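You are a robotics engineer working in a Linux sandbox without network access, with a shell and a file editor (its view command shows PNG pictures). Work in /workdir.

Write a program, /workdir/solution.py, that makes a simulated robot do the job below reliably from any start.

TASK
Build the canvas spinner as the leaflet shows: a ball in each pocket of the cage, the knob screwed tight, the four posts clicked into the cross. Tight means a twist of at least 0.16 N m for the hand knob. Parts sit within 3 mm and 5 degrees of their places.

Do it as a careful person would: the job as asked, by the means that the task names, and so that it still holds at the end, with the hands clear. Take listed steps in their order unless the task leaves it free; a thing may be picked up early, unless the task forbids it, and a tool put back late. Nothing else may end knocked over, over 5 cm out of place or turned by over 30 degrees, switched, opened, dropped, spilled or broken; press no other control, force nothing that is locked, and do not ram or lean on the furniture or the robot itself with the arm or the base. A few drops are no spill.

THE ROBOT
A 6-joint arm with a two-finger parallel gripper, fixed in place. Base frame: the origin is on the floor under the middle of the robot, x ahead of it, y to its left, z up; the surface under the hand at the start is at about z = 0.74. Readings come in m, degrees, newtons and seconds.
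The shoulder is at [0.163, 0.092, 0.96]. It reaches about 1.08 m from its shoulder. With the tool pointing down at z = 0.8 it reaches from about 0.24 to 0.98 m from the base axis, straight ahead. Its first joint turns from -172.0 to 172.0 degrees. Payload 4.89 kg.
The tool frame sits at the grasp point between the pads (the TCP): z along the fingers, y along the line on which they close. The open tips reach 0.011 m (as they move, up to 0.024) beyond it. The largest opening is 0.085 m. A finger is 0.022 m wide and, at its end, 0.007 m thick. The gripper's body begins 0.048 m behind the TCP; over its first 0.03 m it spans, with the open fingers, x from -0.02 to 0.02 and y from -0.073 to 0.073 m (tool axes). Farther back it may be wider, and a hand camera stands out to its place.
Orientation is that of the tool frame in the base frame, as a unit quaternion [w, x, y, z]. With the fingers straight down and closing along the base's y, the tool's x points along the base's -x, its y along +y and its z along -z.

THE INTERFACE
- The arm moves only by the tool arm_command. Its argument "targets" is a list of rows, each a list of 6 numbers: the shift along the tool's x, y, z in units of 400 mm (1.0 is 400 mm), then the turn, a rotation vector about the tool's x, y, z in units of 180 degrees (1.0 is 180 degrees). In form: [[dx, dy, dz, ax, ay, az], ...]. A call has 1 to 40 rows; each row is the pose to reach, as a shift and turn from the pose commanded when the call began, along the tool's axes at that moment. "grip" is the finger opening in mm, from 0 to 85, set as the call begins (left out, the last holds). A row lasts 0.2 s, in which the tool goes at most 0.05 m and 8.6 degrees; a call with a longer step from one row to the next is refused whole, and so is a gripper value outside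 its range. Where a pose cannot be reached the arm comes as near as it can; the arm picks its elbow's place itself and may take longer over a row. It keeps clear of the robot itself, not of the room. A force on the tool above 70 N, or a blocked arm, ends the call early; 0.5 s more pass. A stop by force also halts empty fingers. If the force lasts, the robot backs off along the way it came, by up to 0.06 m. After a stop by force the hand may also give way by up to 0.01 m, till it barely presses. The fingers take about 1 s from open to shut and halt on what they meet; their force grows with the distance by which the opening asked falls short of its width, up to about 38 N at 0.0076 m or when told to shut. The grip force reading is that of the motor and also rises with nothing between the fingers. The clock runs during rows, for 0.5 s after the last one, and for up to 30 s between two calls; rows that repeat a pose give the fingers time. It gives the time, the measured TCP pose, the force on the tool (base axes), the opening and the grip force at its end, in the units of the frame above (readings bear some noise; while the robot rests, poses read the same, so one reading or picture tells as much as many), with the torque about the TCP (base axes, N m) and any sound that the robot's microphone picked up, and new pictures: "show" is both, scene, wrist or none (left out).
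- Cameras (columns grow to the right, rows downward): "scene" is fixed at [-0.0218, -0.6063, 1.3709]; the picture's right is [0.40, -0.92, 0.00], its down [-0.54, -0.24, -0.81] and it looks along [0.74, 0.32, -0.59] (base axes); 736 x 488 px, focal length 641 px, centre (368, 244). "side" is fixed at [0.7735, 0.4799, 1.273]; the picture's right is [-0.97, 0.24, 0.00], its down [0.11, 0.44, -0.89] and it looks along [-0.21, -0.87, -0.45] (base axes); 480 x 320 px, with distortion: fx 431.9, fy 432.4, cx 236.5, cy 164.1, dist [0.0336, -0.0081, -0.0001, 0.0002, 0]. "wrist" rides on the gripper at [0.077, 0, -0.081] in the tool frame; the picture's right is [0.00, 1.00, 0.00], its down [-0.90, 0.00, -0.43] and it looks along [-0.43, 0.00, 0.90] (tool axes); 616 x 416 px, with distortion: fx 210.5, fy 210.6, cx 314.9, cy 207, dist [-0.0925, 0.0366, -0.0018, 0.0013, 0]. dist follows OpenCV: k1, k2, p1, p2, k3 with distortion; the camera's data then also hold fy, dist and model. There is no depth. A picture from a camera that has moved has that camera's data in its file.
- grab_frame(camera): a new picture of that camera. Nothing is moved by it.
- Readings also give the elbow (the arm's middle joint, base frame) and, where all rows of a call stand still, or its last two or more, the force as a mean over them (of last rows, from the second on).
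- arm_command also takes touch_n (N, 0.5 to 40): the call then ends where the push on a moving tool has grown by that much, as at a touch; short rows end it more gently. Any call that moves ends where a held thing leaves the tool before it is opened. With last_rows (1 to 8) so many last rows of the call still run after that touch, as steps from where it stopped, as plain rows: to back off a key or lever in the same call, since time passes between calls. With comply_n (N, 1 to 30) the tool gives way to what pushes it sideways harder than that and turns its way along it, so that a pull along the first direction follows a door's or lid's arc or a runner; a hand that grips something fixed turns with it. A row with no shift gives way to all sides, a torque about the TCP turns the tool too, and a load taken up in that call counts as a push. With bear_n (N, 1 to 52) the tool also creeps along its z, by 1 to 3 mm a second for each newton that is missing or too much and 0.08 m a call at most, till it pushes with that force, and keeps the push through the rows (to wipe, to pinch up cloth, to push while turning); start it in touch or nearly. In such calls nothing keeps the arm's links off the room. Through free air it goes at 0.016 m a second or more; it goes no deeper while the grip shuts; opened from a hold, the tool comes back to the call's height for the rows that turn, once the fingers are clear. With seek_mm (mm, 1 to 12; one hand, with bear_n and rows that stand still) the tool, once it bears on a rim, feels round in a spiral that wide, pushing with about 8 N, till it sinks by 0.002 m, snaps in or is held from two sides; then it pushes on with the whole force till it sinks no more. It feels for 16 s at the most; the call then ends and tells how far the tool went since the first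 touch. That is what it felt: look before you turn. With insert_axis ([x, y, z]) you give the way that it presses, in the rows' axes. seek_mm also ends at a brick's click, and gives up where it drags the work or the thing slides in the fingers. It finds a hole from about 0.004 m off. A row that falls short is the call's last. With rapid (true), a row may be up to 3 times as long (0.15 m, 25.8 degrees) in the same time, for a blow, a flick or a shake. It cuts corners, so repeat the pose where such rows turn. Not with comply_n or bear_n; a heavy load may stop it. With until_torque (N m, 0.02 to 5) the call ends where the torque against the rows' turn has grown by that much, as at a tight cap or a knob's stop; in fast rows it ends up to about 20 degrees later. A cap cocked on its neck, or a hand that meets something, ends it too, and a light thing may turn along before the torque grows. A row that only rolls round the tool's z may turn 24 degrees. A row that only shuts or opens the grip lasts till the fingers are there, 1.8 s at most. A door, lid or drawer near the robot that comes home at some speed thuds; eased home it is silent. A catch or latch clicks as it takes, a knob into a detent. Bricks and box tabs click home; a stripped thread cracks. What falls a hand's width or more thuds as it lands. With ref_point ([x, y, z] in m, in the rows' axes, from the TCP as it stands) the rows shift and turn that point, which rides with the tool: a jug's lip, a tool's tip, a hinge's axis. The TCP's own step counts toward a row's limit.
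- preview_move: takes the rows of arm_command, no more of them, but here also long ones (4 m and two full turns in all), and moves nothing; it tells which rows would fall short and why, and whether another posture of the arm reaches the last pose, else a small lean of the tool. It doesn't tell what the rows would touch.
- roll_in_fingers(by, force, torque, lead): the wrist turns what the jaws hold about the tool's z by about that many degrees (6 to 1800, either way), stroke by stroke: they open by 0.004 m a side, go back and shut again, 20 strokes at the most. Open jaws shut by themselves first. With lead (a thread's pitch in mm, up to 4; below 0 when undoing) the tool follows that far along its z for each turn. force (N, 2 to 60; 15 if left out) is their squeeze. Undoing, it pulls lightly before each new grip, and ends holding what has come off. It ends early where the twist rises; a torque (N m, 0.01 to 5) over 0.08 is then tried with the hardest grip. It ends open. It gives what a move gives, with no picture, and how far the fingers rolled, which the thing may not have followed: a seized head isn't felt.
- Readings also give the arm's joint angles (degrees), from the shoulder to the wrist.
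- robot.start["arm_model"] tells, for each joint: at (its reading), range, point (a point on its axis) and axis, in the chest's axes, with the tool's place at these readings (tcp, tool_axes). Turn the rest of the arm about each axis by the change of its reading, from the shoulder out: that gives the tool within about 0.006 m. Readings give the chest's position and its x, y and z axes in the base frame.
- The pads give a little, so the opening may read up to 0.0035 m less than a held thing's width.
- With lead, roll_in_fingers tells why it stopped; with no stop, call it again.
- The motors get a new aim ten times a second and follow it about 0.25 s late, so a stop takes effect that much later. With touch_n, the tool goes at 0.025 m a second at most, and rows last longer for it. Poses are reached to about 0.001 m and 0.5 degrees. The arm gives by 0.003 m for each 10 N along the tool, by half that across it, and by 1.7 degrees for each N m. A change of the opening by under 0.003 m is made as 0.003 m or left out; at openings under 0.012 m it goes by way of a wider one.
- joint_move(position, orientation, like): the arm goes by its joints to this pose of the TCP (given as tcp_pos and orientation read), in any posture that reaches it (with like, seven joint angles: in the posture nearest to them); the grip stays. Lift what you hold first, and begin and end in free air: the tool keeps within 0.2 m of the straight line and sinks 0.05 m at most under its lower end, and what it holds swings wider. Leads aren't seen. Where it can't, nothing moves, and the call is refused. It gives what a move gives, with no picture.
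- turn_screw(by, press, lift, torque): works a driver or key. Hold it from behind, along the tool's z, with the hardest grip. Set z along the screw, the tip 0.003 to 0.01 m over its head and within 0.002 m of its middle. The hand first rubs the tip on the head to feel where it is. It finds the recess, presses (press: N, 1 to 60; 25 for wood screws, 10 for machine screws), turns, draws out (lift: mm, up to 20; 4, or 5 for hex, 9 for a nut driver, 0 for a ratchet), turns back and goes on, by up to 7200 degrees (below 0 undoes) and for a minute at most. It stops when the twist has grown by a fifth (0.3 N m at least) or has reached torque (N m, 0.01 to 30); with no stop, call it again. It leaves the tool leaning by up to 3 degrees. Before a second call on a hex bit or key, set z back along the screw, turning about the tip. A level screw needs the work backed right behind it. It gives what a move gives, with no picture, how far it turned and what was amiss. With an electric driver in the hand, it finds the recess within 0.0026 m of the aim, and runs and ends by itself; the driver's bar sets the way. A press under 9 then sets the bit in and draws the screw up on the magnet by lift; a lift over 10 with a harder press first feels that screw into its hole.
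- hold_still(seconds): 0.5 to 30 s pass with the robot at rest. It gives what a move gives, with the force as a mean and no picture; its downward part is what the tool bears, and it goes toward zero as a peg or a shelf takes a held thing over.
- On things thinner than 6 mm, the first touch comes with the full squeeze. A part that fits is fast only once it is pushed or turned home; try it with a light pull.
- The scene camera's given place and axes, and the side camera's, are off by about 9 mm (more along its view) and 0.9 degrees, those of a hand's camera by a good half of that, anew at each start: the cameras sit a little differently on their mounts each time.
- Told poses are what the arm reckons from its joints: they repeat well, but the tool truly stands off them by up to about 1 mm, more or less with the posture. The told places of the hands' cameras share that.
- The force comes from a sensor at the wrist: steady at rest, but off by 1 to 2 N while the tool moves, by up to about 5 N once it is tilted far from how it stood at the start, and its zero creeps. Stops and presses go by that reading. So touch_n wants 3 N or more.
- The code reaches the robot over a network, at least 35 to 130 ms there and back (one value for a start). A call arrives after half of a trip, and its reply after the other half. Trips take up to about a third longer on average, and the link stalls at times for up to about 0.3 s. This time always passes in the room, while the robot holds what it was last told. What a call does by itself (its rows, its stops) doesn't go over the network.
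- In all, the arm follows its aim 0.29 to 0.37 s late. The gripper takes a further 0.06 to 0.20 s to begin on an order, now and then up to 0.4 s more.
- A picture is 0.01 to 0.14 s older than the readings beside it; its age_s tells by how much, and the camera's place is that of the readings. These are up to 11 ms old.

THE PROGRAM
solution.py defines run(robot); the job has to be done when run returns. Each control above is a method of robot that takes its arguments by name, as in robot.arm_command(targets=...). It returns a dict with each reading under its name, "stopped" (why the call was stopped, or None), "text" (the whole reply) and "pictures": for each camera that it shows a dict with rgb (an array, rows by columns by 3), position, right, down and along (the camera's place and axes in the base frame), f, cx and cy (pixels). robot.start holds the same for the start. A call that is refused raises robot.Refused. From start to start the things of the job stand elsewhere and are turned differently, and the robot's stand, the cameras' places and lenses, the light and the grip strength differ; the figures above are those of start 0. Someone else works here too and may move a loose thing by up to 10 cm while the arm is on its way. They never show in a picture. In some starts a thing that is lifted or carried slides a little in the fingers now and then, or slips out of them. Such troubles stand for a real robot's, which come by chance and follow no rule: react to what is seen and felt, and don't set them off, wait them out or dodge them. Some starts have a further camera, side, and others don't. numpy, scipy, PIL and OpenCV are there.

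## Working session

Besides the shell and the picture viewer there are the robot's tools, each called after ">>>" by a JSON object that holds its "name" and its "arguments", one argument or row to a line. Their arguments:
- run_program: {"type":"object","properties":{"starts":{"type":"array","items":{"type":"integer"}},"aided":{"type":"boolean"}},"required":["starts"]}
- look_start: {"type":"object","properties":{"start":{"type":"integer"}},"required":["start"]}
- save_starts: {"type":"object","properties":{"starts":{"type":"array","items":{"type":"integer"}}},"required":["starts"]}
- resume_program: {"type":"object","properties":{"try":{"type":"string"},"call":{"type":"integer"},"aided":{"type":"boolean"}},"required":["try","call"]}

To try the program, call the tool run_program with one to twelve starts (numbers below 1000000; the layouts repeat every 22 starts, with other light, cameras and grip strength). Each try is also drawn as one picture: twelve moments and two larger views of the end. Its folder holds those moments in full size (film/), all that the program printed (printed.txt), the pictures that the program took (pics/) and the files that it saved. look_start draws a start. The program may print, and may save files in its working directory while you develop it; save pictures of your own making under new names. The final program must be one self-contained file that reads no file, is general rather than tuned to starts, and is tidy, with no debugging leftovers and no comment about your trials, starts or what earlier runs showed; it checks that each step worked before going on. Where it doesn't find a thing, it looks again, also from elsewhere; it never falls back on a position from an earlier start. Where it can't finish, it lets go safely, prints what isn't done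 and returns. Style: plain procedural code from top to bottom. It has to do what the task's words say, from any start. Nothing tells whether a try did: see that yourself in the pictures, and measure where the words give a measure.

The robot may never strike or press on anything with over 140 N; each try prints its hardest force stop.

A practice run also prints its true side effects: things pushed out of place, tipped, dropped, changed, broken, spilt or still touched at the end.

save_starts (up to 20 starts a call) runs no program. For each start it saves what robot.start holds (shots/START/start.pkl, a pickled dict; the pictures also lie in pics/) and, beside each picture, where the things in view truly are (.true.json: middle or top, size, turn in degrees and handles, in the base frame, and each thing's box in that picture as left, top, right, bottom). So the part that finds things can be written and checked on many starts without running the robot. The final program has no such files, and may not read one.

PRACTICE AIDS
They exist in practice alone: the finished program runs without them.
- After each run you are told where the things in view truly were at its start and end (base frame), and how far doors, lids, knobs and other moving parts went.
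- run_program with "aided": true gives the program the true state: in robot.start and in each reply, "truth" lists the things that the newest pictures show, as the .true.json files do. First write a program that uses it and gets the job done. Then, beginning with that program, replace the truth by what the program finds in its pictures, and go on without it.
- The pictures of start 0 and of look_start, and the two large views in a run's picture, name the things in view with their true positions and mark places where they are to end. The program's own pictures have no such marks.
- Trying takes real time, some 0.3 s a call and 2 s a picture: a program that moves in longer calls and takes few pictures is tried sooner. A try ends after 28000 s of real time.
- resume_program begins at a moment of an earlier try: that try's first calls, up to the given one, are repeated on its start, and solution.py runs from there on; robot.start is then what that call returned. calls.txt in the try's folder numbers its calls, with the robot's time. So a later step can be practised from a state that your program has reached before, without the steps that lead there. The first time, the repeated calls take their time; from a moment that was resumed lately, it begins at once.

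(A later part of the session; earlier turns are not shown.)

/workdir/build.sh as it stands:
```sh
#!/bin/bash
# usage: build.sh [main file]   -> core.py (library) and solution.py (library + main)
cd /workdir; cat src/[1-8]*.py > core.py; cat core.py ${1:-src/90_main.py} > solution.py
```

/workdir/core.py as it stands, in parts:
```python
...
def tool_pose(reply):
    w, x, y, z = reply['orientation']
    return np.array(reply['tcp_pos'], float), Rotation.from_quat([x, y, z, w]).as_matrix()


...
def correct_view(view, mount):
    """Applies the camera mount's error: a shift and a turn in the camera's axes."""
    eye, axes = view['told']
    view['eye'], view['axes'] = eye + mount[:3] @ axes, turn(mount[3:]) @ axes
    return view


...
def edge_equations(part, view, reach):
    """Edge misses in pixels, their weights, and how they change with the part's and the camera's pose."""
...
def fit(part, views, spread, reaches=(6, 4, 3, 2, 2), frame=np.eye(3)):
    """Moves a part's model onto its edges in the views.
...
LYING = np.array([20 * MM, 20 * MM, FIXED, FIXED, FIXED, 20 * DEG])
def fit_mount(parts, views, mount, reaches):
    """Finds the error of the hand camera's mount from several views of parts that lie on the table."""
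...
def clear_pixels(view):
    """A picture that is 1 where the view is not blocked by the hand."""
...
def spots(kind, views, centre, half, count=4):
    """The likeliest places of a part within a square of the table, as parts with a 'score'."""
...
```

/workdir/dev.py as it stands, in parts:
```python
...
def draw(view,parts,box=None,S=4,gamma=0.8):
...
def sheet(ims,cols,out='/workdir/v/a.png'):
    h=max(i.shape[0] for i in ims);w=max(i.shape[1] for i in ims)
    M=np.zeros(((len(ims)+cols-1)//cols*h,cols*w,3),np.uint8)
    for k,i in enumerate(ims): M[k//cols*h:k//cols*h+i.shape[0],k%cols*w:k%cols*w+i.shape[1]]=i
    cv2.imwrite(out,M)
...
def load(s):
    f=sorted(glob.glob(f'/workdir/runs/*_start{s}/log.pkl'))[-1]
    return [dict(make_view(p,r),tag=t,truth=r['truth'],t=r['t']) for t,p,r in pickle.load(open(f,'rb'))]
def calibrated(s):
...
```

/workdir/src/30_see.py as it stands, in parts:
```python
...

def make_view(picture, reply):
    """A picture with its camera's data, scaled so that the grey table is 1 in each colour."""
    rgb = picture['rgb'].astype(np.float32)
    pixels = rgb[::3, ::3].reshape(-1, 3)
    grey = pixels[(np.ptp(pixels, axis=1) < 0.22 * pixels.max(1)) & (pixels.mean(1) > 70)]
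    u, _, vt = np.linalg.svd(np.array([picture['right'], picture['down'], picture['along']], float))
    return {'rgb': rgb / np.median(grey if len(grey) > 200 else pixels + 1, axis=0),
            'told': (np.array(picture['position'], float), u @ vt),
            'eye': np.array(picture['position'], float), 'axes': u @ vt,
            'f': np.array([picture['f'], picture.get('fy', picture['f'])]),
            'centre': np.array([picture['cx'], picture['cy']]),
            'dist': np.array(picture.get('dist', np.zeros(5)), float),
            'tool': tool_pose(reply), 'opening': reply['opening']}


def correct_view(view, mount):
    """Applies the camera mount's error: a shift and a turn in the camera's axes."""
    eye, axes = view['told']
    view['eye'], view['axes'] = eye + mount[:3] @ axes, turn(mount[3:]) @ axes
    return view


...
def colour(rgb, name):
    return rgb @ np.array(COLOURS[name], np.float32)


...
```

View /workdir/v/a.png

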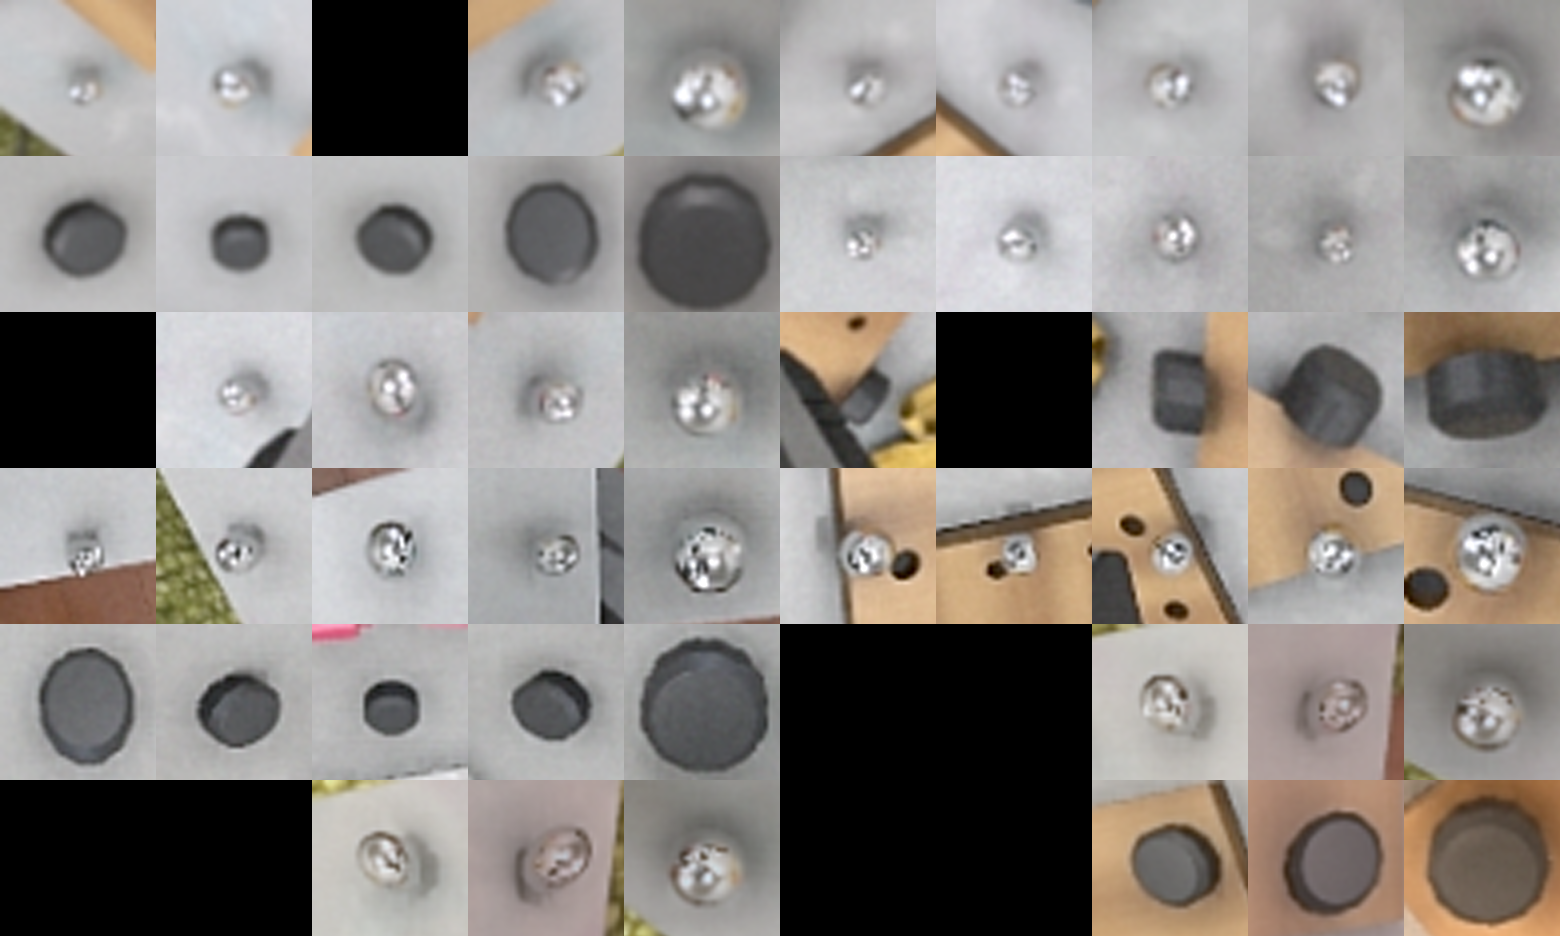

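>>> {"name": "run_program", "arguments": {
  "starts": [23,24,28,31,33,34,39,41,43],
  "aided": true
}}

```text
start 23: the program ran to its end; ended at 99 s after 53 calls; force stops 0; side effects: none; picture: runs/011_start23/film.png
truly, at the start (base frame, m): spinner foot middle [0.052, 0.794, 0.778], turned -40.0 degrees; ball cage middle [-0.126, 0.686, 0.748], turned 71.0 degrees; spinner cross middle [0.006, 0.509, 0.752], turned 144.0 degrees; steel ball middle [0.117, 0.906, 0.762], turned -48.0 degrees; steel ball middle [0.158, 0.709, 0.749], turned 105.0 degrees; steel ball middle [0.24, 0.693, 0.749], turned 35.0 degrees; steel ball middle [0.202, 0.65, 0.749], turned -27.0 degrees; steel ball middle [0.39, 0.759, 0.749], turned 9.0 degrees; hand knob middle [0.165, 0.621, 0.747], turned 6.0 degrees; canvas post middle [0.329, 0.72, 0.749], turned -79.0 degrees; canvas post middle [-0.004, 0.909, 0.749], turned 171.0 degrees; canvas post middle [0.089, 0.977, 0.749], turned -87.0 degrees; canvas post middle [0.425, 0.806, 0.749], turned 143.0 degrees
truly, at the end (base frame, m): spinner foot middle [0.052, 0.794, 0.778], turned -40.0 degrees; ball cage middle [-0.126, 0.686, 0.748], turned 71.0 degrees; spinner cross middle [0.006, 0.509, 0.752], turned 144.0 degrees; steel ball middle [0.117, 0.906, 0.762], turned -48.0 degrees; steel ball middle [0.158, 0.709, 0.749], turned 105.0 degrees; steel ball middle [0.24, 0.693, 0.749], turned 35.0 degrees; steel ball middle [0.202, 0.65, 0.749], turned -27.0 degrees; steel ball middle [0.39, 0.759, 0.749], turned 9.0 degrees; hand knob middle [0.165, 0.621, 0.747], turned 6.0 degrees; canvas post middle [0.329, 0.72, 0.749], turned -79.0 degrees; canvas post middle [-0.004, 0.909, 0.749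], turned 171.0 degrees; canvas post middle [0.089, 0.977, 0.749], turned -87.0 degrees; canvas post middle [0.425, 0.806, 0.749], turned 143.0 degrees; spinner leaflet middle [-0.145, 0.966, 0.873], turned 45.0 degrees; parts board middle [0.218, 0.853, 0.746], turned 50.0 degrees; blue cloth middle [0.263, 1.065, 0.757], its own corners [[0.238, 1.076, 0.741], [0.284, 1.181, 0.763], [0.218, 1.049, 0.767], [0.224, 0.95, 0.742]], 31% lying open
truly, parts that move: top sink unit drawer slides from 0 (shut) to 475 (open) mm: 0 at the start, 0 to 0 on the way, 0 at the end
foot 1.0

start 24: the program ran to its end; ended at 97 s after 53 calls; force stops 0; side effects: none; picture: runs/011_start24/film.png
truly, at the start (base frame, m): spinner foot middle [0.534, 0.328, 0.778], turned -89.0 degrees; ball cage middle [0.289, 0.517, 0.748], turned 94.0 degrees; spinner cross middle [0.339, 0.302, 0.752], turned 178.0 degrees; steel ball middle [0.386, 0.539, 0.749], turned -152.0 degrees; steel ball middle [0.577, 0.651, 0.749], turned -140.0 degrees; steel ball middle [0.641, 0.277, 0.749], turned 69.0 degrees; steel ball middle [0.461, 0.586, 0.749], turned 28.0 degrees; steel ball middle [0.356, 0.625, 0.749], turned -56.0 degrees; hand knob middle [0.58, 0.583, 0.747], turned 29.0 degrees; canvas post middle [0.577, 0.474, 0.749], turned 169.0 degrees; canvas post middle [0.723, 0.264, 0.749], turned -130.0 degrees; canvas post middle [0.471, 0.505, 0.749], turned -54.0 degrees; canvas post middle [0.494, 0.439, 0.749], turned 83.0 degrees; parts board middle [0.67, 0.442, 0.746], turned 0.0 degrees
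truly, at the end (base frame, m): spinner foot middle [0.534, 0.328, 0.778], turned -89.0 degrees; ball cage middle [0.289, 0.517, 0.748], turned 94.0 degrees; spinner cross middle [0.339, 0.302, 0.752], turned 178.0 degrees; steel ball middle [0.386, 0.539, 0.749], turned -152.0 degrees; steel ball middle [0.577, 0.651, 0.749], turned -140.0 degrees; steel ball middle [0.641, 0.277, 0.749], turned 69.0 degrees; steel ball middle [0.461, 0.586, 0.749], turned 28.0 degrees; steel ball middle [0.356, 0.625, 0.749], turned -56.0 degrees; hand knob middle [0.58, 0.583, 0.747], turned 29.0 degrees; canvas post middle [0.577, 0.474, 0.749], turned 169.0 degrees; canvas post middle [0.723, 0.264, 0.749], turned -130.0 degrees; canvas post middle [0.471, 0.505, 0.749], turned -54.0 degrees; canvas post middle [0.494, 0.439, 0.749], turned 83.0 degrees; spinner leaflet middle [0.48, 0.786, 0.873], turned 0.0 degrees; parts board middle [0.67, 0.442, 0.746], turned 0.0 degrees; date stamp middle [0.02, 0.6, 0.948], turned 0.0 degrees
foot 0.9813134

start 28: the program ran to its end; ended at 94 s after 53 calls; force stops 0; side effects: none; picture: runs/011_start28/film.png
truly, at the start (base frame, m): spinner foot middle [0.168, 0.723, 0.778], turned 45.0 degrees; ball cage middle [-0.096, 0.673, 0.748], turned -149.0 degrees; spinner cross middle [0.055, 0.549, 0.752], turned 140.0 degrees; steel ball middle [0.313, 0.891, 0.762], turned 150.0 degrees; steel ball middle [0.083, 0.87, 0.749], turned 65.0 degrees; steel ball middle [0.064, 0.92, 0.749], turned 2.0 degrees; steel ball middle [0.12, 0.835, 0.749], turned -38.0 degrees; steel ball middle [0.102, 0.949, 0.749], turned -98.0 degrees; hand knob middle [0.179, 0.876, 0.747], turned -1.0 degrees; canvas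 post middle [0.471, 0.781, 0.749], turned 124.0 degrees; canvas post middle [0.3, 0.66, 0.749], turned -23.0 degrees; canvas post middle [0.227, 0.834, 0.749], turned -128.0 degrees; canvas post middle [0.374, 0.688, 0.749], turned -29.0 degrees; date stamp middle [-0.269, 0.509, 0.948], turned 45.0 degrees; label card middle [-0.177, 0.346, 0.911], turned 45.0 degrees; top sink unit drawer middle [-0.3, 0.373, 0.788], slid to 0.0 (shut 0.0, open 0.475)
truly, at the end (base frame, m): spinner foot middle [0.168, 0.723, 0.778], turned 45.0 degrees; ball cage middle [-0.096, 0.673, 0.748], turned -149.0 degrees; spinner cross middle [0.055, 0.549, 0.752], turned 140.0 degrees; steel ball middle [0.313, 0.891, 0.762], turned 150.0 degrees; steel ball middle [0.083, 0.87, 0.749], turned 65.0 degrees; steel ball middle [0.064, 0.92, 0.749], turned 2.0 degrees; steel ball middle [0.12, 0.835, 0.749], turned -38.0 degrees; steel ball middle [0.102, 0.949, 0.749], turned -98.0 degrees; hand knob middle [0.179, 0.876, 0.747], turned -1.0 degrees; canvas post middle [0.471, 0.781, 0.749], turned 124.0 degrees; canvas post middle [0.3, 0.66, 0.749], turned -23.0 degrees; canvas post middle [0.227, 0.834, 0.749], turned -128.0 degrees; canvas post middle [0.374, 0.688, 0.749], turned -29.0 degrees; spinner leaflet middle [-0.075, 0.966, 0.873], turned 45.0 degrees; parts board middle [0.3, 0.869, 0.746], turned 44.0 degrees; blue cloth middle [0.334, 1.065, 0.757], its own corners [[0.308, 1.076, 0.741], [0.355, 1.181, 0.763], [0.289, 1.049, 0.767], [0.295, 0.95, 0.742]], 31% lying open
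truly, parts that move: top sink unit drawer slides from 0 (shut) to 475 (open) mm: 0 at the start, 0 to 0 on the way, 0 at the end
foot 1.0

start 31: the program ran to its end; ended at 96 s after 53 calls; force stops 0; side effects: none; picture: runs/011_start31/film.png
truly, at the start (base frame, m): spinner foot middle [0.555, 0.496, 0.778], turned -2.0 degrees; ball cage middle [0.348, 0.641, 0.748], turned 2.0 degrees; spinner cross middle [0.34, 0.422, 0.752], turned 45.0 degrees; steel ball middle [0.508, 0.671, 0.749], turned 124.0 degrees; steel ball middle [0.664, 0.666, 0.749], turned 124.0 degrees; steel ball middle [0.598, 0.417, 0.749], turned 38.0 degrees; steel ball middle [0.804, 0.318, 0.749], turned -153.0 degrees; steel ball middle [0.464, 0.612, 0.749], turned -109.0 degrees; hand knob middle [0.528, 0.378, 0.747], turned 14.0 degrees; canvas post middle [0.718, 0.31, 0.749], turned -105.0 degrees; canvas post middle [0.753, 0.663, 0.749], turned 142.0 degrees; canvas post middle [0.61, 0.339, 0.749], turned 78.0 degrees; canvas post middle [0.565, 0.665, 0.749], turned -2.0 degrees; label card middle [0.02, 0.47, 0.911], turned 0.0 degrees; date stamp middle [0.07, 0.65, 0.948], turned 0.0 degrees
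truly, at the end (base frame, m): spinner foot middle [0.555, 0.496, 0.778], turned -2.0 degrees; ball cage middle [0.348, 0.641, 0.748], turned 2.0 degrees; spinner cross middle [0.34, 0.422, 0.752], turned 45.0 degrees; steel ball middle [0.508, 0.671, 0.749], turned 124.0 degrees; steel ball middle [0.664, 0.666, 0.749], turned 124.0 degrees; steel ball middle [0.598, 0.417, 0.749], turned 38.0 degrees; steel ball middle [0.804, 0.318, 0.749], turned -153.0 degrees; steel ball middle [0.464, 0.612, 0.749], turned -109.0 degrees; hand knob middle [0.528, 0.378, 0.747], turned 14.0 degrees; canvas post middle [0.718, 0.31, 0.749], turned -105.0 degrees; canvas post middle [0.753, 0.663, 0.749], turned 142.0 degrees; canvas post middle [0.61, 0.339, 0.749], turned 78.0 degrees; canvas post middle [0.565, 0.665, 0.749], turned -2.0 degrees; spinner leaflet middle [0.53, 0.818, 0.873], turned 0.0 degrees; parts board middle [0.72, 0.492, 0.746], turned 0.0 degrees; date stamp middle [0.07, 0.65, 0.948], turned 0.0 degrees
foot 0.97439355

start 33: the program ran to its end; ended at 100 s after 53 calls; force stops 0; side effects: none; picture: runs/011_start33/film.png
truly, at the start (base frame, m): spinner foot middle [0.125, 0.675, 0.778], turned 52.0 degrees; ball cage middle [-0.132, 0.657, 0.748], turned -142.0 degrees; spinner cross middle [0.048, 0.503, 0.752], turned 90.0 degrees; steel ball middle [0.421, 0.704, 0.749], turned 41.0 degrees; steel ball middle [0.178, 0.884, 0.762], turned -109.0 degrees; steel ball middle [0.196, 0.784, 0.749], turned -50.0 degrees; steel ball middle [0.427, 0.77, 0.749], turned -92.0 degrees; steel ball middle [0.384, 0.796, 0.749], turned 154.0 degrees; hand knob middle [0.347, 0.687, 0.747], turned 57.0 degrees; canvas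 post middle [0.303, 0.667, 0.749], turned 40.0 degrees; canvas post middle [0.248, 0.57, 0.749], turned -26.0 degrees; canvas post middle [0.005, 0.727, 0.749], turned 80.0 degrees; canvas post middle [0.067, 0.899, 0.749], turned -114.0 degrees; label card middle [-0.212, 0.311, 0.911], turned 45.0 degrees; date stamp middle [-0.304, 0.474, 0.948], turned 45.0 degrees; parts board middle [0.267, 0.822, 0.746], turned 45.0 degrees
truly, at the end (base frame, m): spinner foot middle [0.125, 0.675, 0.778], turned 52.0 degrees; ball cage middle [-0.132, 0.657, 0.748], turned -142.0 degrees; spinner cross middle [0.048, 0.503, 0.752], turned 90.0 degrees; steel ball middle [0.421, 0.704, 0.749], turned 41.0 degrees; steel ball middle [0.178, 0.884, 0.762], turned -109.0 degrees; steel ball middle [0.196, 0.784, 0.749], turned -50.0 degrees; steel ball middle [0.427, 0.77, 0.749], turned -92.0 degrees; steel ball middle [0.384, 0.796, 0.749], turned 154.0 degrees; hand knob middle [0.347, 0.687, 0.747], turned 57.0 degrees; canvas post middle [0.303, 0.667, 0.749], turned 40.0 degrees; canvas post middle [0.248, 0.57, 0.749], turned -26.0 degrees; canvas post middle [0.005, 0.727, 0.749], turned 80.0 degrees; canvas post middle [0.067, 0.899, 0.749], turned -114.0 degrees; spinner leaflet middle [-0.11, 0.93, 0.873], turned 45.0 degrees; parts board middle [0.267, 0.822, 0.746], turned 45.0 degrees; date stamp middle [-0.304, 0.474, 0.948], turned 45.0 degrees
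foot 1.0

start 34: the program ran to its end; ended at 91 s after 53 calls; force stops 0; side effects: none; picture: runs/011_start34/film.png
truly, at the start (base frame, m): spinner foot middle [0.005, 0.668, 0.778], turned 39.0 degrees; ball cage middle [-0.217, 0.536, 0.748], turned 46.0 degrees; spinner cross middle [-0.058, 0.397, 0.752], turned 90.0 degrees; steel ball middle [0.109, 0.734, 0.76], turned -94.0 degrees; steel ball middle [0.112, 0.611, 0.749], turned 10.0 degrees; steel ball middle [0.143, 0.768, 0.761], turned -63.0 degrees; steel ball middle [0.157, 0.527, 0.749], turned -14.0 degrees; steel ball middle [0.048, 0.841, 0.749], turned -68.0 degrees; hand knob middle [0.084, 0.542, 0.747], turned 26.0 degrees; canvas post middle [0.278, 0.589, 0.749], turned -20.0 degrees; canvas post middle [0.088, 0.834, 0.749], turned 140.0 degrees; canvas post middle [0.155, 0.46, 0.749], turned 16.0 degrees; canvas post middle [0.227, 0.543, 0.749], turned -7.0 degrees; parts board middle [0.161, 0.716, 0.746], turned 45.0 degrees; spinner leaflet middle [-0.211, 0.799, 0.873], turned 45.0 degrees
truly, at the end (base frame, m): spinner foot middle [0.005, 0.668, 0.778], turned 39.0 degrees; ball cage middle [-0.217, 0.536, 0.748], turned 46.0 degrees; spinner cross middle [-0.058, 0.397, 0.752], turned 90.0 degrees; steel ball middle [0.109, 0.734, 0.76], turned -94.0 degrees; steel ball middle [0.112, 0.611, 0.749], turned 10.0 degrees; steel ball middle [0.143, 0.768, 0.761], turned -63.0 degrees; steel ball middle [0.157, 0.527, 0.749], turned -14.0 degrees; steel ball middle [0.048, 0.841, 0.749], turned -68.0 degrees; hand knob middle [0.084, 0.542, 0.747], turned 26.0 degrees; canvas post middle [0.278, 0.589, 0.749], turned -20.0 degrees; canvas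 post middle [0.088, 0.834, 0.749], turned 140.0 degrees; canvas post middle [0.155, 0.46, 0.749], turned 16.0 degrees; canvas post middle [0.227, 0.543, 0.749], turned -7.0 degrees; blue cloth middle [0.192, 0.924, 0.757], its own corners [[0.167, 0.934, 0.741], [0.214, 1.04, 0.763], [0.148, 0.907, 0.767], [0.153, 0.808, 0.742]], 31% lying open; parts board middle [0.161, 0.716, 0.746], turned 45.0 degrees; spinner leaflet middle [-0.211, 0.799, 0.873], turned 45.0 degrees
foot 0.9997012

start 39: the program ran to its end; ended at 90 s after 53 calls; force stops 0; side effects: none; picture: runs/011_start39/film.png
truly, at the start (base frame, m): spinner foot middle [0.149, 0.692, 0.778], turned 48.0 degrees; ball cage middle [-0.054, 0.677, 0.748], turned 45.0 degrees; spinner cross middle [0.083, 0.539, 0.752], turned 90.0 degrees; steel ball middle [0.356, 0.697, 0.749], turned -83.0 degrees; steel ball middle [0.288, 0.668, 0.749], turned -155.0 degrees; steel ball middle [0.227, 0.893, 0.762], turned 109.0 degrees; steel ball middle [0.329, 0.728, 0.749], turned 112.0 degrees; steel ball middle [0.167, 0.91, 0.749], turned 62.0 degrees; hand knob middle [0.299, 0.855, 0.76], turned 14.0 degrees; canvas post middle [0.038, 0.807, 0.749], turned 131.0 degrees; canvas post middle [0.174, 0.836, 0.749], turned -25.0 degrees; canvas post middle [0.447, 0.769, 0.749], turned 31.0 degrees; canvas post middle [0.283, 0.764, 0.749], turned -165.0 degrees; label card middle [-0.177, 0.346, 0.911], turned 45.0 degrees; date stamp middle [-0.269, 0.509, 0.948], turned 45.0 degrees; top sink unit drawer middle [-0.3, 0.373, 0.788], slid to 0.0 (shut 0.0, open 0.475)
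truly, at the end (base frame, m): spinner foot middle [0.149, 0.692, 0.778], turned 48.0 degrees; ball cage middle [-0.054, 0.677, 0.748], turned 45.0 degrees; spinner cross middle [0.083, 0.539, 0.752], turned 90.0 degrees; steel ball middle [0.356, 0.697, 0.749], turned -83.0 degrees; steel ball middle [0.288, 0.668, 0.749], turned -155.0 degrees; steel ball middle [0.227, 0.893, 0.762], turned 109.0 degrees; steel ball middle [0.329, 0.728, 0.749], turned 112.0 degrees; steel ball middle [0.167, 0.91, 0.749], turned 62.0 degrees; hand knob middle [0.299, 0.855, 0.76], turned 14.0 degrees; canvas post middle [0.038, 0.807, 0.749], turned 131.0 degrees; canvas post middle [0.174, 0.836, 0.749], turned -25.0 degrees; canvas post middle [0.447, 0.769, 0.749], turned 31.0 degrees; canvas post middle [0.283, 0.764, 0.749], turned -165.0 degrees; spinner leaflet middle [-0.043, 0.955, 0.873], turned 39.0 degrees; parts board middle [0.299, 0.864, 0.746], turned 46.0 degrees; blue cloth middle [0.334, 1.065, 0.757], its own corners [[0.308, 1.076, 0.741], [0.355, 1.181, 0.763], [0.289, 1.049, 0.767], [0.295, 0.95, 0.742]], 31% lying open
truly, parts that move: top sink unit drawer slides from 0 (shut) to 475 (open) mm: 0 at the start, 0 to 0 on the way, 0 at the end
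foot 0.494607

start 41: the program ran to its end; ended at 91 s after 52 calls; force stops 0; side effects: none; picture: runs/011_start41/film.png
truly, at the start (base frame, m): spinner foot middle [0.632, 0.063, 0.778], turned -40.0 degrees; ball cage middle [0.601, 0.305, 0.748], turned 139.0 degrees; spinner cross middle [0.468, 0.129, 0.752], turned 0.0 degrees; steel ball middle [0.635, -0.099, 0.749], turned -42.0 degrees; steel ball middle [0.82, 0.051, 0.749], turned 124.0 degrees; steel ball middle [0.782, 0.023, 0.749], turned 137.0 degrees; steel ball middle [0.696, -0.229, 0.749], turned 150.0 degrees; steel ball middle [0.742, 0.177, 0.749], turned 24.0 degrees; hand knob middle [0.598, -0.147, 0.747], turned 34.0 degrees; canvas post middle [0.916, 0.062, 0.749], turned 81.0 degrees; canvas post middle [0.693, -0.065, 0.749], turned 146.0 degrees; canvas post middle [0.716, 0.24, 0.749], turned 103.0 degrees; canvas post middle [0.81, 0.117, 0.749], turned -96.0 degrees
truly, at the end (base frame, m): spinner foot middle [0.632, 0.063, 0.778], turned -40.0 degrees; ball cage middle [0.601, 0.305, 0.748], turned 139.0 degrees; spinner cross middle [0.468, 0.129, 0.752], turned 0.0 degrees; steel ball middle [0.635, -0.099, 0.749], turned -42.0 degrees; steel ball middle [0.82, 0.051, 0.749], turned 124.0 degrees; steel ball middle [0.782, 0.023, 0.749], turned 137.0 degrees; steel ball middle [0.696, -0.229, 0.749], turned 150.0 degrees; steel ball middle [0.742, 0.177, 0.749], turned 24.0 degrees; hand knob middle [0.598, -0.147, 0.747], turned 34.0 degrees; canvas post middle [0.916, 0.062, 0.749], turned 81.0 degrees; canvas post middle [0.693, -0.065, 0.749], turned 146.0 degrees; canvas post middle [0.716, 0.24, 0.749], turned 103.0 degrees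; canvas post middle [0.81, 0.117, 0.749], turned -96.0 degrees; spinner leaflet middle [0.895, 0.287, 0.873], turned -45.0 degrees; parts board middle [0.786, -0.09, 0.746], turned -45.0 degrees; date stamp middle [0.438, 0.481, 0.948], turned -45.0 degrees
foot 0.94799703

start 43: the program ran to its end; ended at 93 s after 53 calls; force stops 0; side effects: none; picture: runs/011_start43/film.png
truly, at the start (base frame, m): spinner foot middle [0.062, 0.758, 0.778], turned 45.0 degrees; ball cage middle [-0.157, 0.785, 0.748], turned 42.0 degrees; spinner cross middle [-0.062, 0.585, 0.752], turned 120.0 degrees; steel ball middle [0.165, 0.867, 0.762], turned -141.0 degrees; steel ball middle [0.23, 0.67, 0.749], turned -26.0 degrees; steel ball middle [-0.033, 0.864, 0.749], turned 93.0 degrees; steel ball middle [0.203, 0.714, 0.749], turned 51.0 degrees; steel ball middle [0.088, 0.884, 0.749], turned -159.0 degrees; hand knob middle [0.272, 0.894, 0.755], turned -30.0 degrees; canvas post middle [0.112, 0.644, 0.749], turned 75.0 degrees; canvas post middle [-0.066, 0.893, 0.749], turned 126.0 degrees; canvas post middle [0.012, 0.974, 0.749], turned 107.0 degrees; canvas post middle [0.331, 0.776, 0.749], turned -36.0 degrees; label card middle [-0.283, 0.382, 0.911], turned 45.0 degrees; date stamp middle [-0.375, 0.544, 0.948], turned 45.0 degrees
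truly, at the end (base frame, m): spinner foot middle [0.062, 0.758, 0.778], turned 45.0 degrees; ball cage middle [-0.157, 0.785, 0.748], turned 42.0 degrees; spinner cross middle [-0.062, 0.585, 0.752], turned 120.0 degrees; steel ball middle [0.165, 0.867, 0.762], turned -141.0 degrees; steel ball middle [0.23, 0.67, 0.749], turned -26.0 degrees; steel ball middle [-0.033, 0.864, 0.749], turned 93.0 degrees; steel ball middle [0.203, 0.714, 0.749], turned 51.0 degrees; steel ball middle [0.088, 0.884, 0.749], turned -159.0 degrees; hand knob middle [0.272, 0.894, 0.755], turned -30.0 degrees; canvas post middle [0.112, 0.644, 0.749], turned 75.0 degrees; canvas post middle [-0.066, 0.893, 0.749], turned 126.0 degrees; canvas post middle [0.012, 0.974, 0.749], turned 107.0 degrees; canvas post middle [0.331, 0.776, 0.749], turned -36.0 degrees; spinner leaflet middle [-0.181, 1.001, 0.873], turned 45.0 degrees; parts board middle [0.197, 0.892, 0.746], turned 45.0 degrees; blue cloth middle [0.228, 1.1, 0.757], its own corners [[0.202, 1.111, 0.741], [0.249, 1.217, 0.763], [0.183, 1.084, 0.767], [0.189, 0.985, 0.742]], 31% lying open
truly, parts that move: top sink unit drawer slides from 0 (shut) to 475 (open) mm: 0 at the start, 0 to 0 on the way, 0 at the end
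foot 1.0
```

```bash
cd /workdir
python3 - <<'EOF'
s=open('/workdir/src/30_see.py').read()
a=s.index("def make_view"); b=s.index("def correct_view")
s=s[:a]+'''def table_colour(rgb):
    """The commonest colour among the greyish ones."""
    logs = np.log(cv2.blur(rgb, (5, 5))[::3, ::3].reshape(-1, 3) + 1)
    logs = logs[(logs.min(1) > np.log(50)) & (logs.max(1) < np.log(250)) & (np.ptp(logs, axis=1) < 0.5)]
    if len(logs) < 100:
        return np.full(3, 160.0)
    tints = logs[:, [0, 2]] - logs[:, [1]]
    counts, reds, blues = np.histogram2d(*tints.T, bins=np.arange(-0.5, 0.51, 0.02))
    i, j = np.unravel_index(cv2.GaussianBlur(counts, (0, 0), 1).argmax(), counts.shape)
    near = np.linalg.norm(tints - [reds[i] + 0.01, blues[j] + 0.01], axis=1) < 0.06
    return np.exp(np.median(logs[near], axis=0))


def make_view(picture, reply):
    """A picture with its camera's data, scaled so that the grey table is 1 in each colour."""
    rgb = picture['rgb'].astype(np.float32)
    u, _, vt = np.linalg.svd(np.array([picture['right'], picture['down'], picture['along']], float))
    return {'rgb': rgb / table_colour(rgb).astype(np.float32),
            'told': (np.array(picture['position'], float), u @ vt),
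            'eye': np.array(picture['position'], float), 'axes': u @ vt,
            'f': np.array([picture['f'], picture.get('fy', picture['f'])]),
            'centre': np.array([picture['cx'], picture['cy']]),
            'dist': np.array(picture.get('dist', np.zeros(5)), float),
            'tool': tool_pose(reply), 'opening': reply['opening']}


'''+s[b:]
open('/workdir/src/30_see.py','w').write(s)
EOF
./build.sh; cat > t2.py <<'EOF'
from dev import *
ims=[]
for s in (14,39,23,24,28,31,33,34,41,43):
    V=load(s)
    ims+=[cv2.resize(draw(v,[],S=1),None,fx=.5,fy=.5,interpolation=cv2.INTER_AREA) for v in (V[1],V[5],V[8],V[9],V[13],V[18])]
sheet(ims,6)
EOF
python3 t2.py
```

```text
(no output)
```

View /workdir/v/a.png

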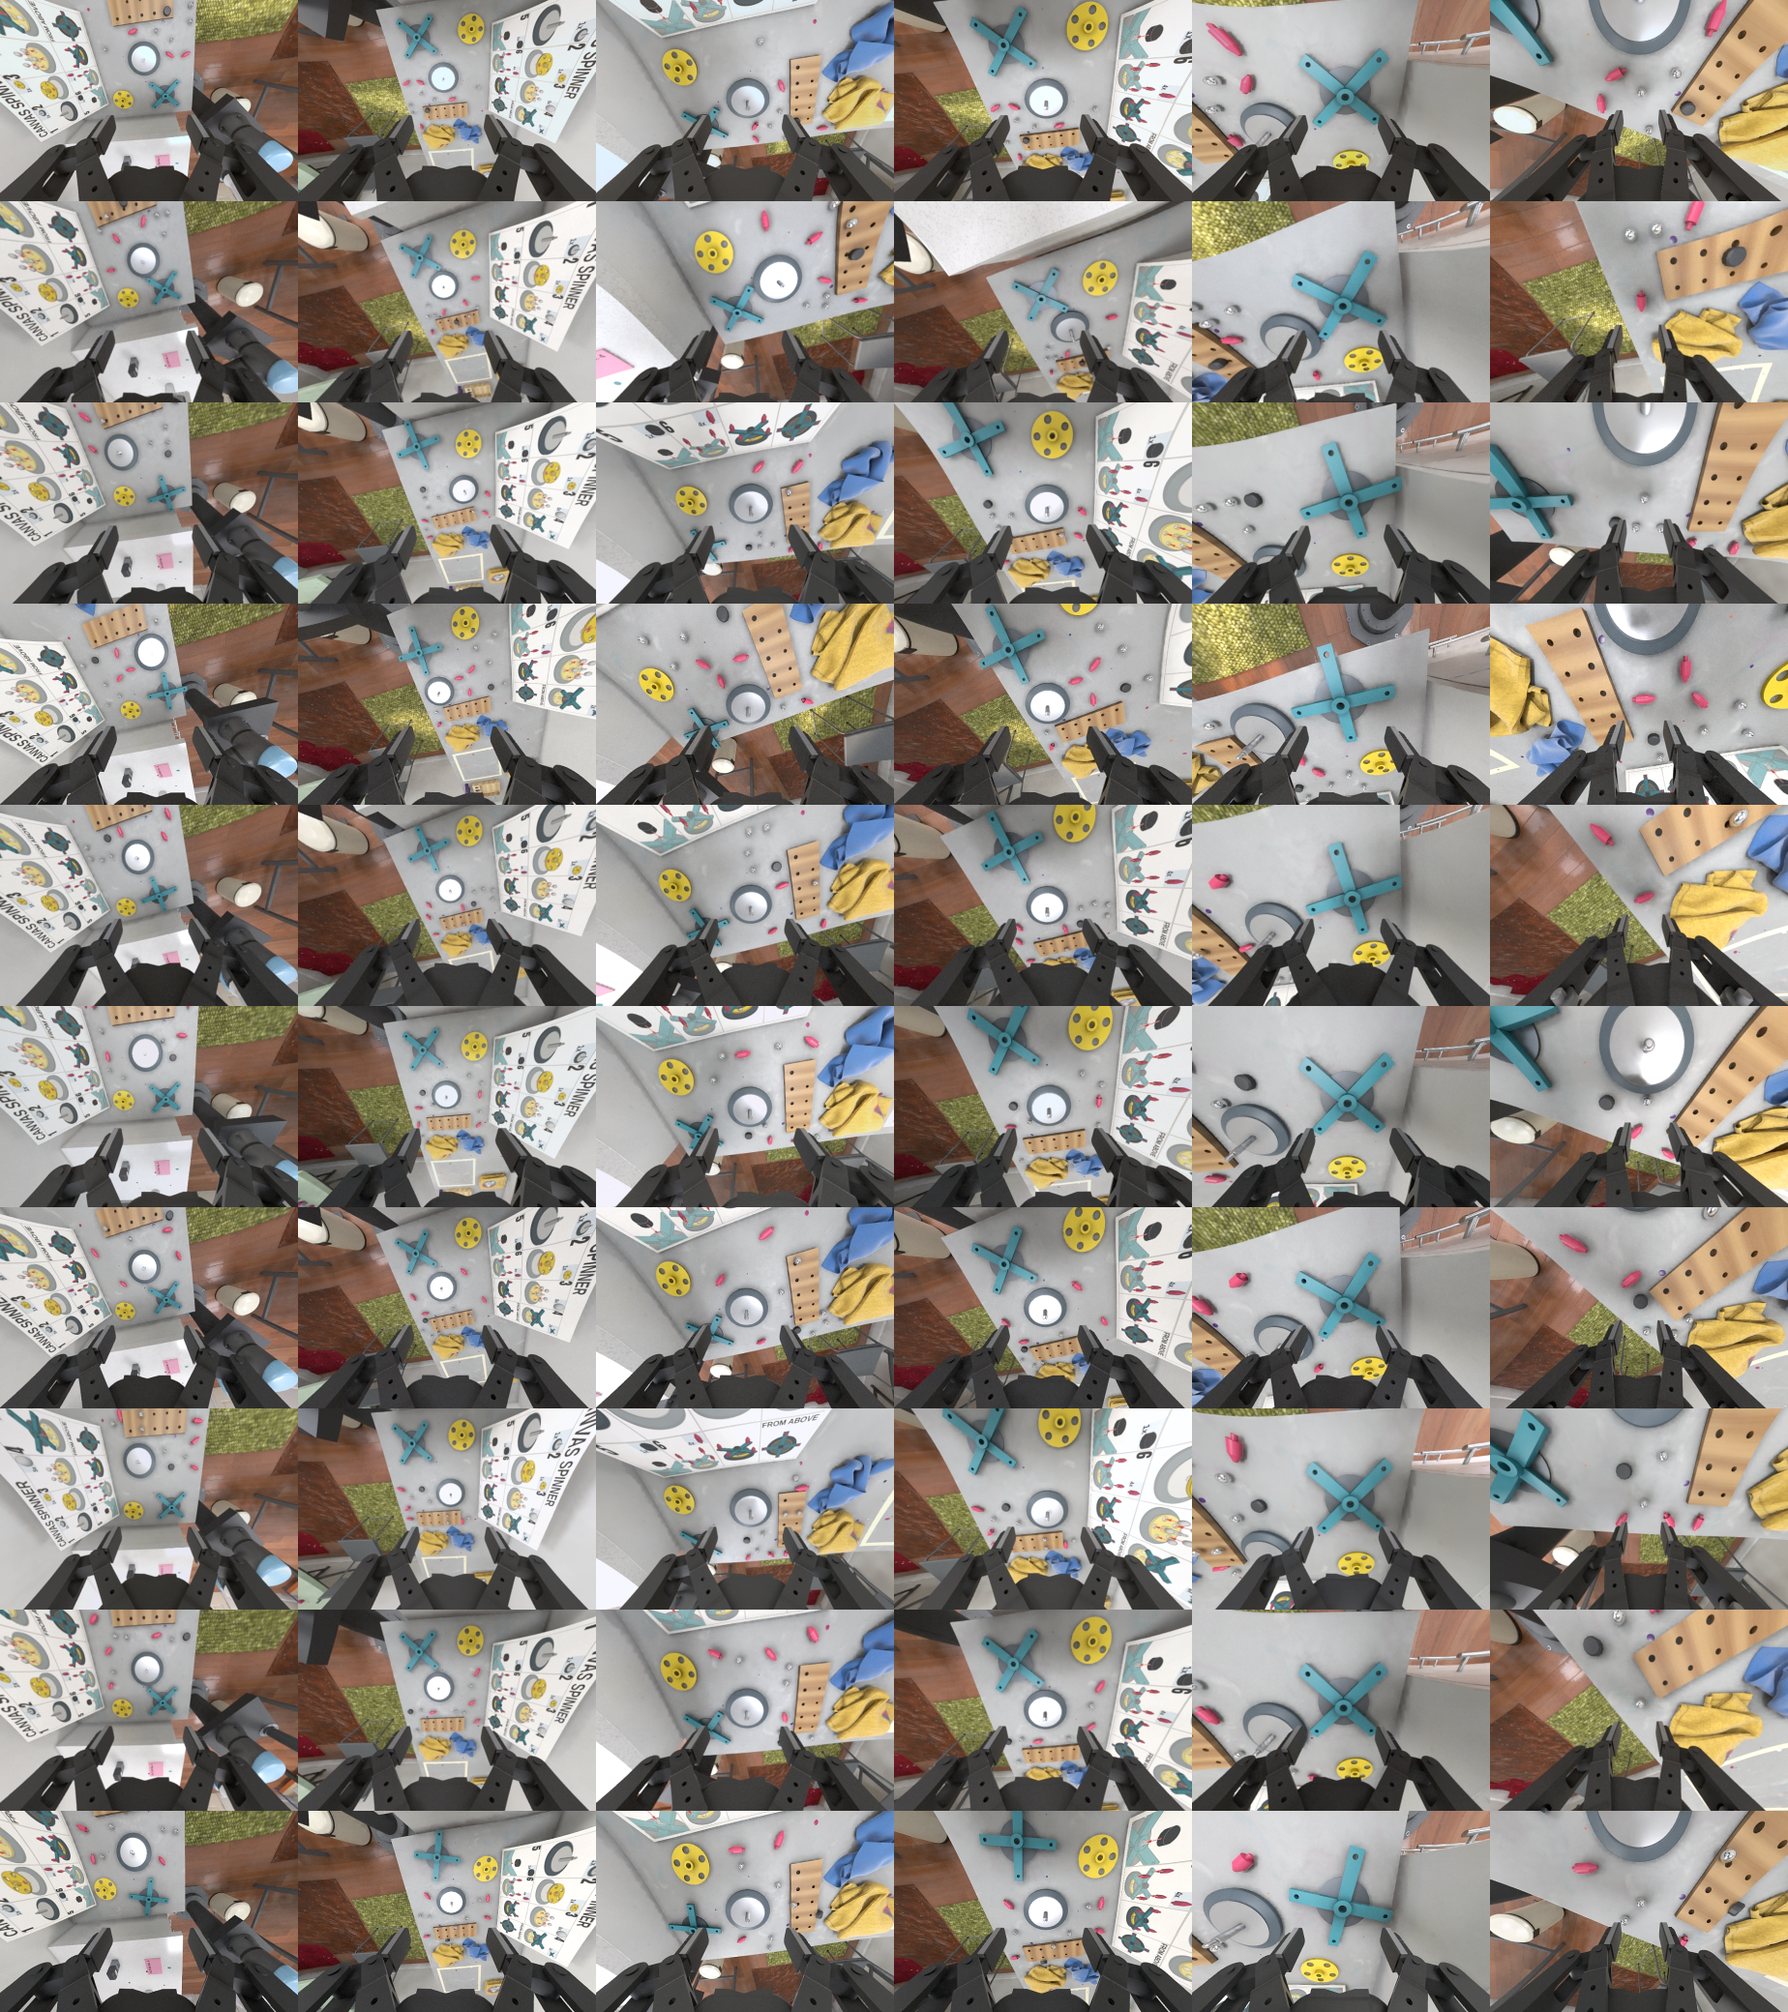

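```bash
cd /workdir && cat > t3.py <<'EOF'
from dev import *
D={}
for s in (0,4,5,14,23,24,28,31,33,34,39,41,43):
    V=load(s)
    f=spots('foot',V[:8],V[0]['tool'][0],.35,2); 
    V,P,T=calibrated(s)
    print(s,[round(float(p['score']),2) for p in f],[round(float(p['score']),2) for p in P],[round(fit(p,V[8:12],LYING)['match'],2) for p in P])
    for v in V: v['rgb']=v['rgb'].astype(np.float16); clear_pixels(v); v['clear']=v['clear'].astype(np.float16)
    pickle.dump((V,P,T),open(f'/workdir/v/d{s}.pkl','wb'))
EOF
python3 t3.py; cat >> dev.py <<'EOF'
SETS=(0,4,5,14,23,24,28,31,33,34,39,41,43)
def data(s):
    V,P,T=pickle.load(open(f'/workdir/v/d{s}.pkl','rb'))
    for v in V: v['rgb']=v['rgb'].astype(np.float32); v['clear']=v['clear'].astype(np.float32)
    return V,P,T
EOF
```

```text
0 [1.0, 0.58] [1.0, 0.99, 1.0, 0.91] [np.float64(0.9), np.float64(0.85), np.float64(0.85), np.float64(0.83)]
4 [0.98, 0.6] [1.0, 1.0, 0.96, 0.98] [np.float64(0.94), np.float64(0.84), np.float64(0.85), np.float64(0.85)]
5 [1.0, 0.61] [1.0, 0.99, 1.0, 0.99] [np.float64(0.92), np.float64(0.92), np.float64(0.92), np.float64(0.85)]
14 [1.0, 0.6] [0.99, 1.0, 0.99, 0.95] [np.float64(0.93), np.float64(0.83), np.float64(0.9), np.float64(0.88)]
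23 [1.0, 0.62] [1.0, 1.0, 0.96, 0.98] [np.float64(0.91), np.float64(0.84), np.float64(0.91), np.float64(0.89)]
24 [0.95, 0.5] [0.95, 1.0, 1.0, 1.0] [np.float64(0.95), np.float64(0.88), np.float64(0.9), np.float64(0.89)]
28 [1.0, 0.57] [1.0, 1.0, 0.96, 0.96] [np.float64(0.93), np.float64(0.87), np.float64(0.89), np.float64(0.86)]
31 [0.98, 0.56] [0.98, 0.99, 0.92, 1.0] [np.float64(0.93), np.float64(0.88), np.float64(0.86), np.float64(0.94)]
33 [1.0, 0.57] [1.0, 1.0, 0.99, 0.97] [np.float64(0.96), np.float64(0.88), np.float64(0.85), np.float64(0.84)]
34 [1.0, 0.63] [1.0, 1.0, 0.98, 0.93] [np.float64(0.94), np.float64(0.88), np.float64(0.88), np.float64(0.87)]
39 [0.49, 0.48] [0.88, 0.99, 0.87, 0.81] [np.float64(0.89), np.float64(0.82), np.float64(0.85), np.float64(0.89)]
41 [0.95, 0.6] [0.94, 1.0, 0.97, 0.99] [np.float64(0.89), np.float64(0.85), np.float64(0.85), np.float64(0.8)]
43 [0.99, 0.6] [0.99, 1.0, 1.0, 0.98] [np.float64(0.96), np.float64(0.94), np.float64(0.92), np.float64(0.86)]
```

```bash
cd /workdir && cat > t2.py <<'EOF'
from dev import *
for s in SETS:
    V=load(s); H=V[:8]
    P=[spots(k,H,V[0]['tool'][0],.5,1)[0] for k in('cage','cross','board')]
    m,P,q=fit_mount(P,H,np.zeros(6),(10,8,6,4,3,2))
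    f=spots('foot',H,V[0]['tool'][0],.35,2)
    m2,P2,q2=fit_mount(P[:2],V[:16],m,(4,3,2,2))
    print(s,[round(float(p['score']),2) for p in P+f],(m*1000).round(1),round(q,2),(m2*1000).round(1),round(q2,2))
EOF
python3 t2.py
```

```text
0 [1.0, 1.0, 0.9, 1.0, 0.6] [ 0.8  0.2 10.1 -0.3  2.1 -0.3] 0.86 [ 0.1 -0.3 10.6  0.2  0.7  0.6] 0.85
4 [1.0, 0.9, 0.86, 1.0, 0.6] [ 3.4  1.1 -6.9  1.3 -6.5 -5.6] 0.9 [ 2.1 -0.2 -6.   3.1 -8.8 -5.3] 0.88
5 [1.0, 0.99, 0.99, 1.0, 0.62] [ 3.3  1.   3.1 -6.4 12.2 -4.6] 0.91 [ 2.7  0.3  3.2 -5.2 11.8 -6.9] 0.89
14 [1.0, 0.99, 0.95, 1.0, 0.61] [  4.    6.2  -4.4   1.8   6.4 -11.8] 0.89 [  3.1   5.5  -4.5   2.8   4.8 -11.7] 0.85
23 [1.0, 0.98, 0.98, 1.0, 0.62] [ -1.4  -1.7   0.6   1.8   4.2 -17.9] 0.88 [ -2.3  -2.1   1.3   1.8   2.7 -17.7] 0.86
24 [0.99, 1.0, 1.0, 0.96, 0.5] [-0.2 -0.3  5.2 -3.   7.1  0.3] 0.91 [-1.6 -0.8  5.5 -2.4  4.6  0.8] 0.9
28 [1.0, 0.98, 0.95, 1.0, 0.58] [ -3.3   6.7 -14.5  -1.6  -3.4  -1.1] 0.89 [ -4.3   6.3 -14.   -1.3  -4.7  -2.4] 0.86
31 [1.0, 0.88, 1.0, 1.0, 0.6] [-8.2  0.1  2.2 -1.7 -1.3  4.7] 0.9 [-9.2 -0.6  2.9 -1.  -2.1  2. ] 0.86
33 [1.0, 1.0, 0.96, 1.0, 0.6] [ 3.9  2.6 -8.2 -5.4 -3.5  2.1] 0.91 [ 3.4  1.9 -8.1 -4.3 -3.4 -0.2] 0.89
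34 [1.0, 0.98, 0.95, 1.0, 0.66] [ -1.   -0.6 -17.3   8.7   5.3   3. ] 0.85 [ -1.5  -1.3 -17.1   9.5   4.6   2.7] 0.86
39 [1.0, 0.83, 0.93, 0.97, 0.58] [ 3.5 -9.4 -3.  -6.3  2.4  1.2] 0.86 [ 3.4 -9.9 -2.5 -5.8  3.6 -3. ] 0.86
41 [1.0, 0.96, 0.97, 0.96, 0.62] [ 5.6  3.4 -6.   4.8 -3.6  3.8] 0.88 [ 4.7  2.5 -6.2  6.3 -4.1  0.2] 0.84
43 [1.0, 0.99, 0.98, 1.0, 0.63] [ 3.4  5.2  4.6  1.1  2.7 -2.7] 0.92 [ 3.1  4.5  5.   2.1  2.6 -3.8] 0.91
```

```bash
cd /workdir && cat > t2.py <<'EOF'
from dev import *
R={}
for s in SETS:
    V,P,T=data(s)
    for v in V: v['c0']=v['centre'].copy()
    for off in (0,-.5,-1):
        for v in V: v['centre']=v['c0']+off
        m,P1,q=fit_mount(P[1:3],V[:8],np.zeros(6),(10,8,6,4,3,2))
        m2,P2,q2=fit_mount(P1,V[:16],m,(4,3,2,2))
        m3,P3,q3=fit_mount(P1,V[8:16],m2,(3,2,2))
        res=[edge_equations(p,v,2)[:2] for p in P2 for v in [correct_view(v,m2) for v in V[:16]]]
        e=np.concatenate([a[(b>.5)&(abs(a)<1)] for a,b in res])
        R.setdefault(off,[]).append(np.r_[(m2-m)*1000,(m3-m2)*1000,m2[3:5]*1000,e.mean(),e.std()])
for off in R: print(off,np.mean(R[off],0).round(3),'\n   ',np.std(R[off],0).round(2))
EOF
python3 t2.py
```

```text
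0 [-0.811 -1.02   0.817  1.233 -0.939 -1.544  0.164  0.143  0.173 -0.813  0.754  0.565  0.452  0.942  0.     0.242] 
    [0.6  0.34 0.31 0.73 1.36 1.53 0.06 0.1  0.11 0.48 0.26 0.66 4.3  5.21 0.01 0.03]
-0.5 [-0.116 -0.457  0.681  0.357  0.123 -1.196  0.001  0.076  0.121 -0.438  0.015  0.084 -1.489  2.628  0.008  0.225] 
    [0.56 0.34 0.37 0.76 1.32 1.61 0.07 0.1  0.09 0.45 0.31 0.48 4.27 5.16 0.02 0.03]
-1 [ 0.571  0.079  0.483 -0.433  1.063 -0.655 -0.157  0.005  0.115 -0.062 -0.67  -0.663 -3.378  4.189  0.022  0.232] 
    [0.62 0.31 0.39 0.65 1.43 1.54 0.13 0.12 0.1  0.52 0.54 0.83 4.3  5.11 0.01 0.03]
```

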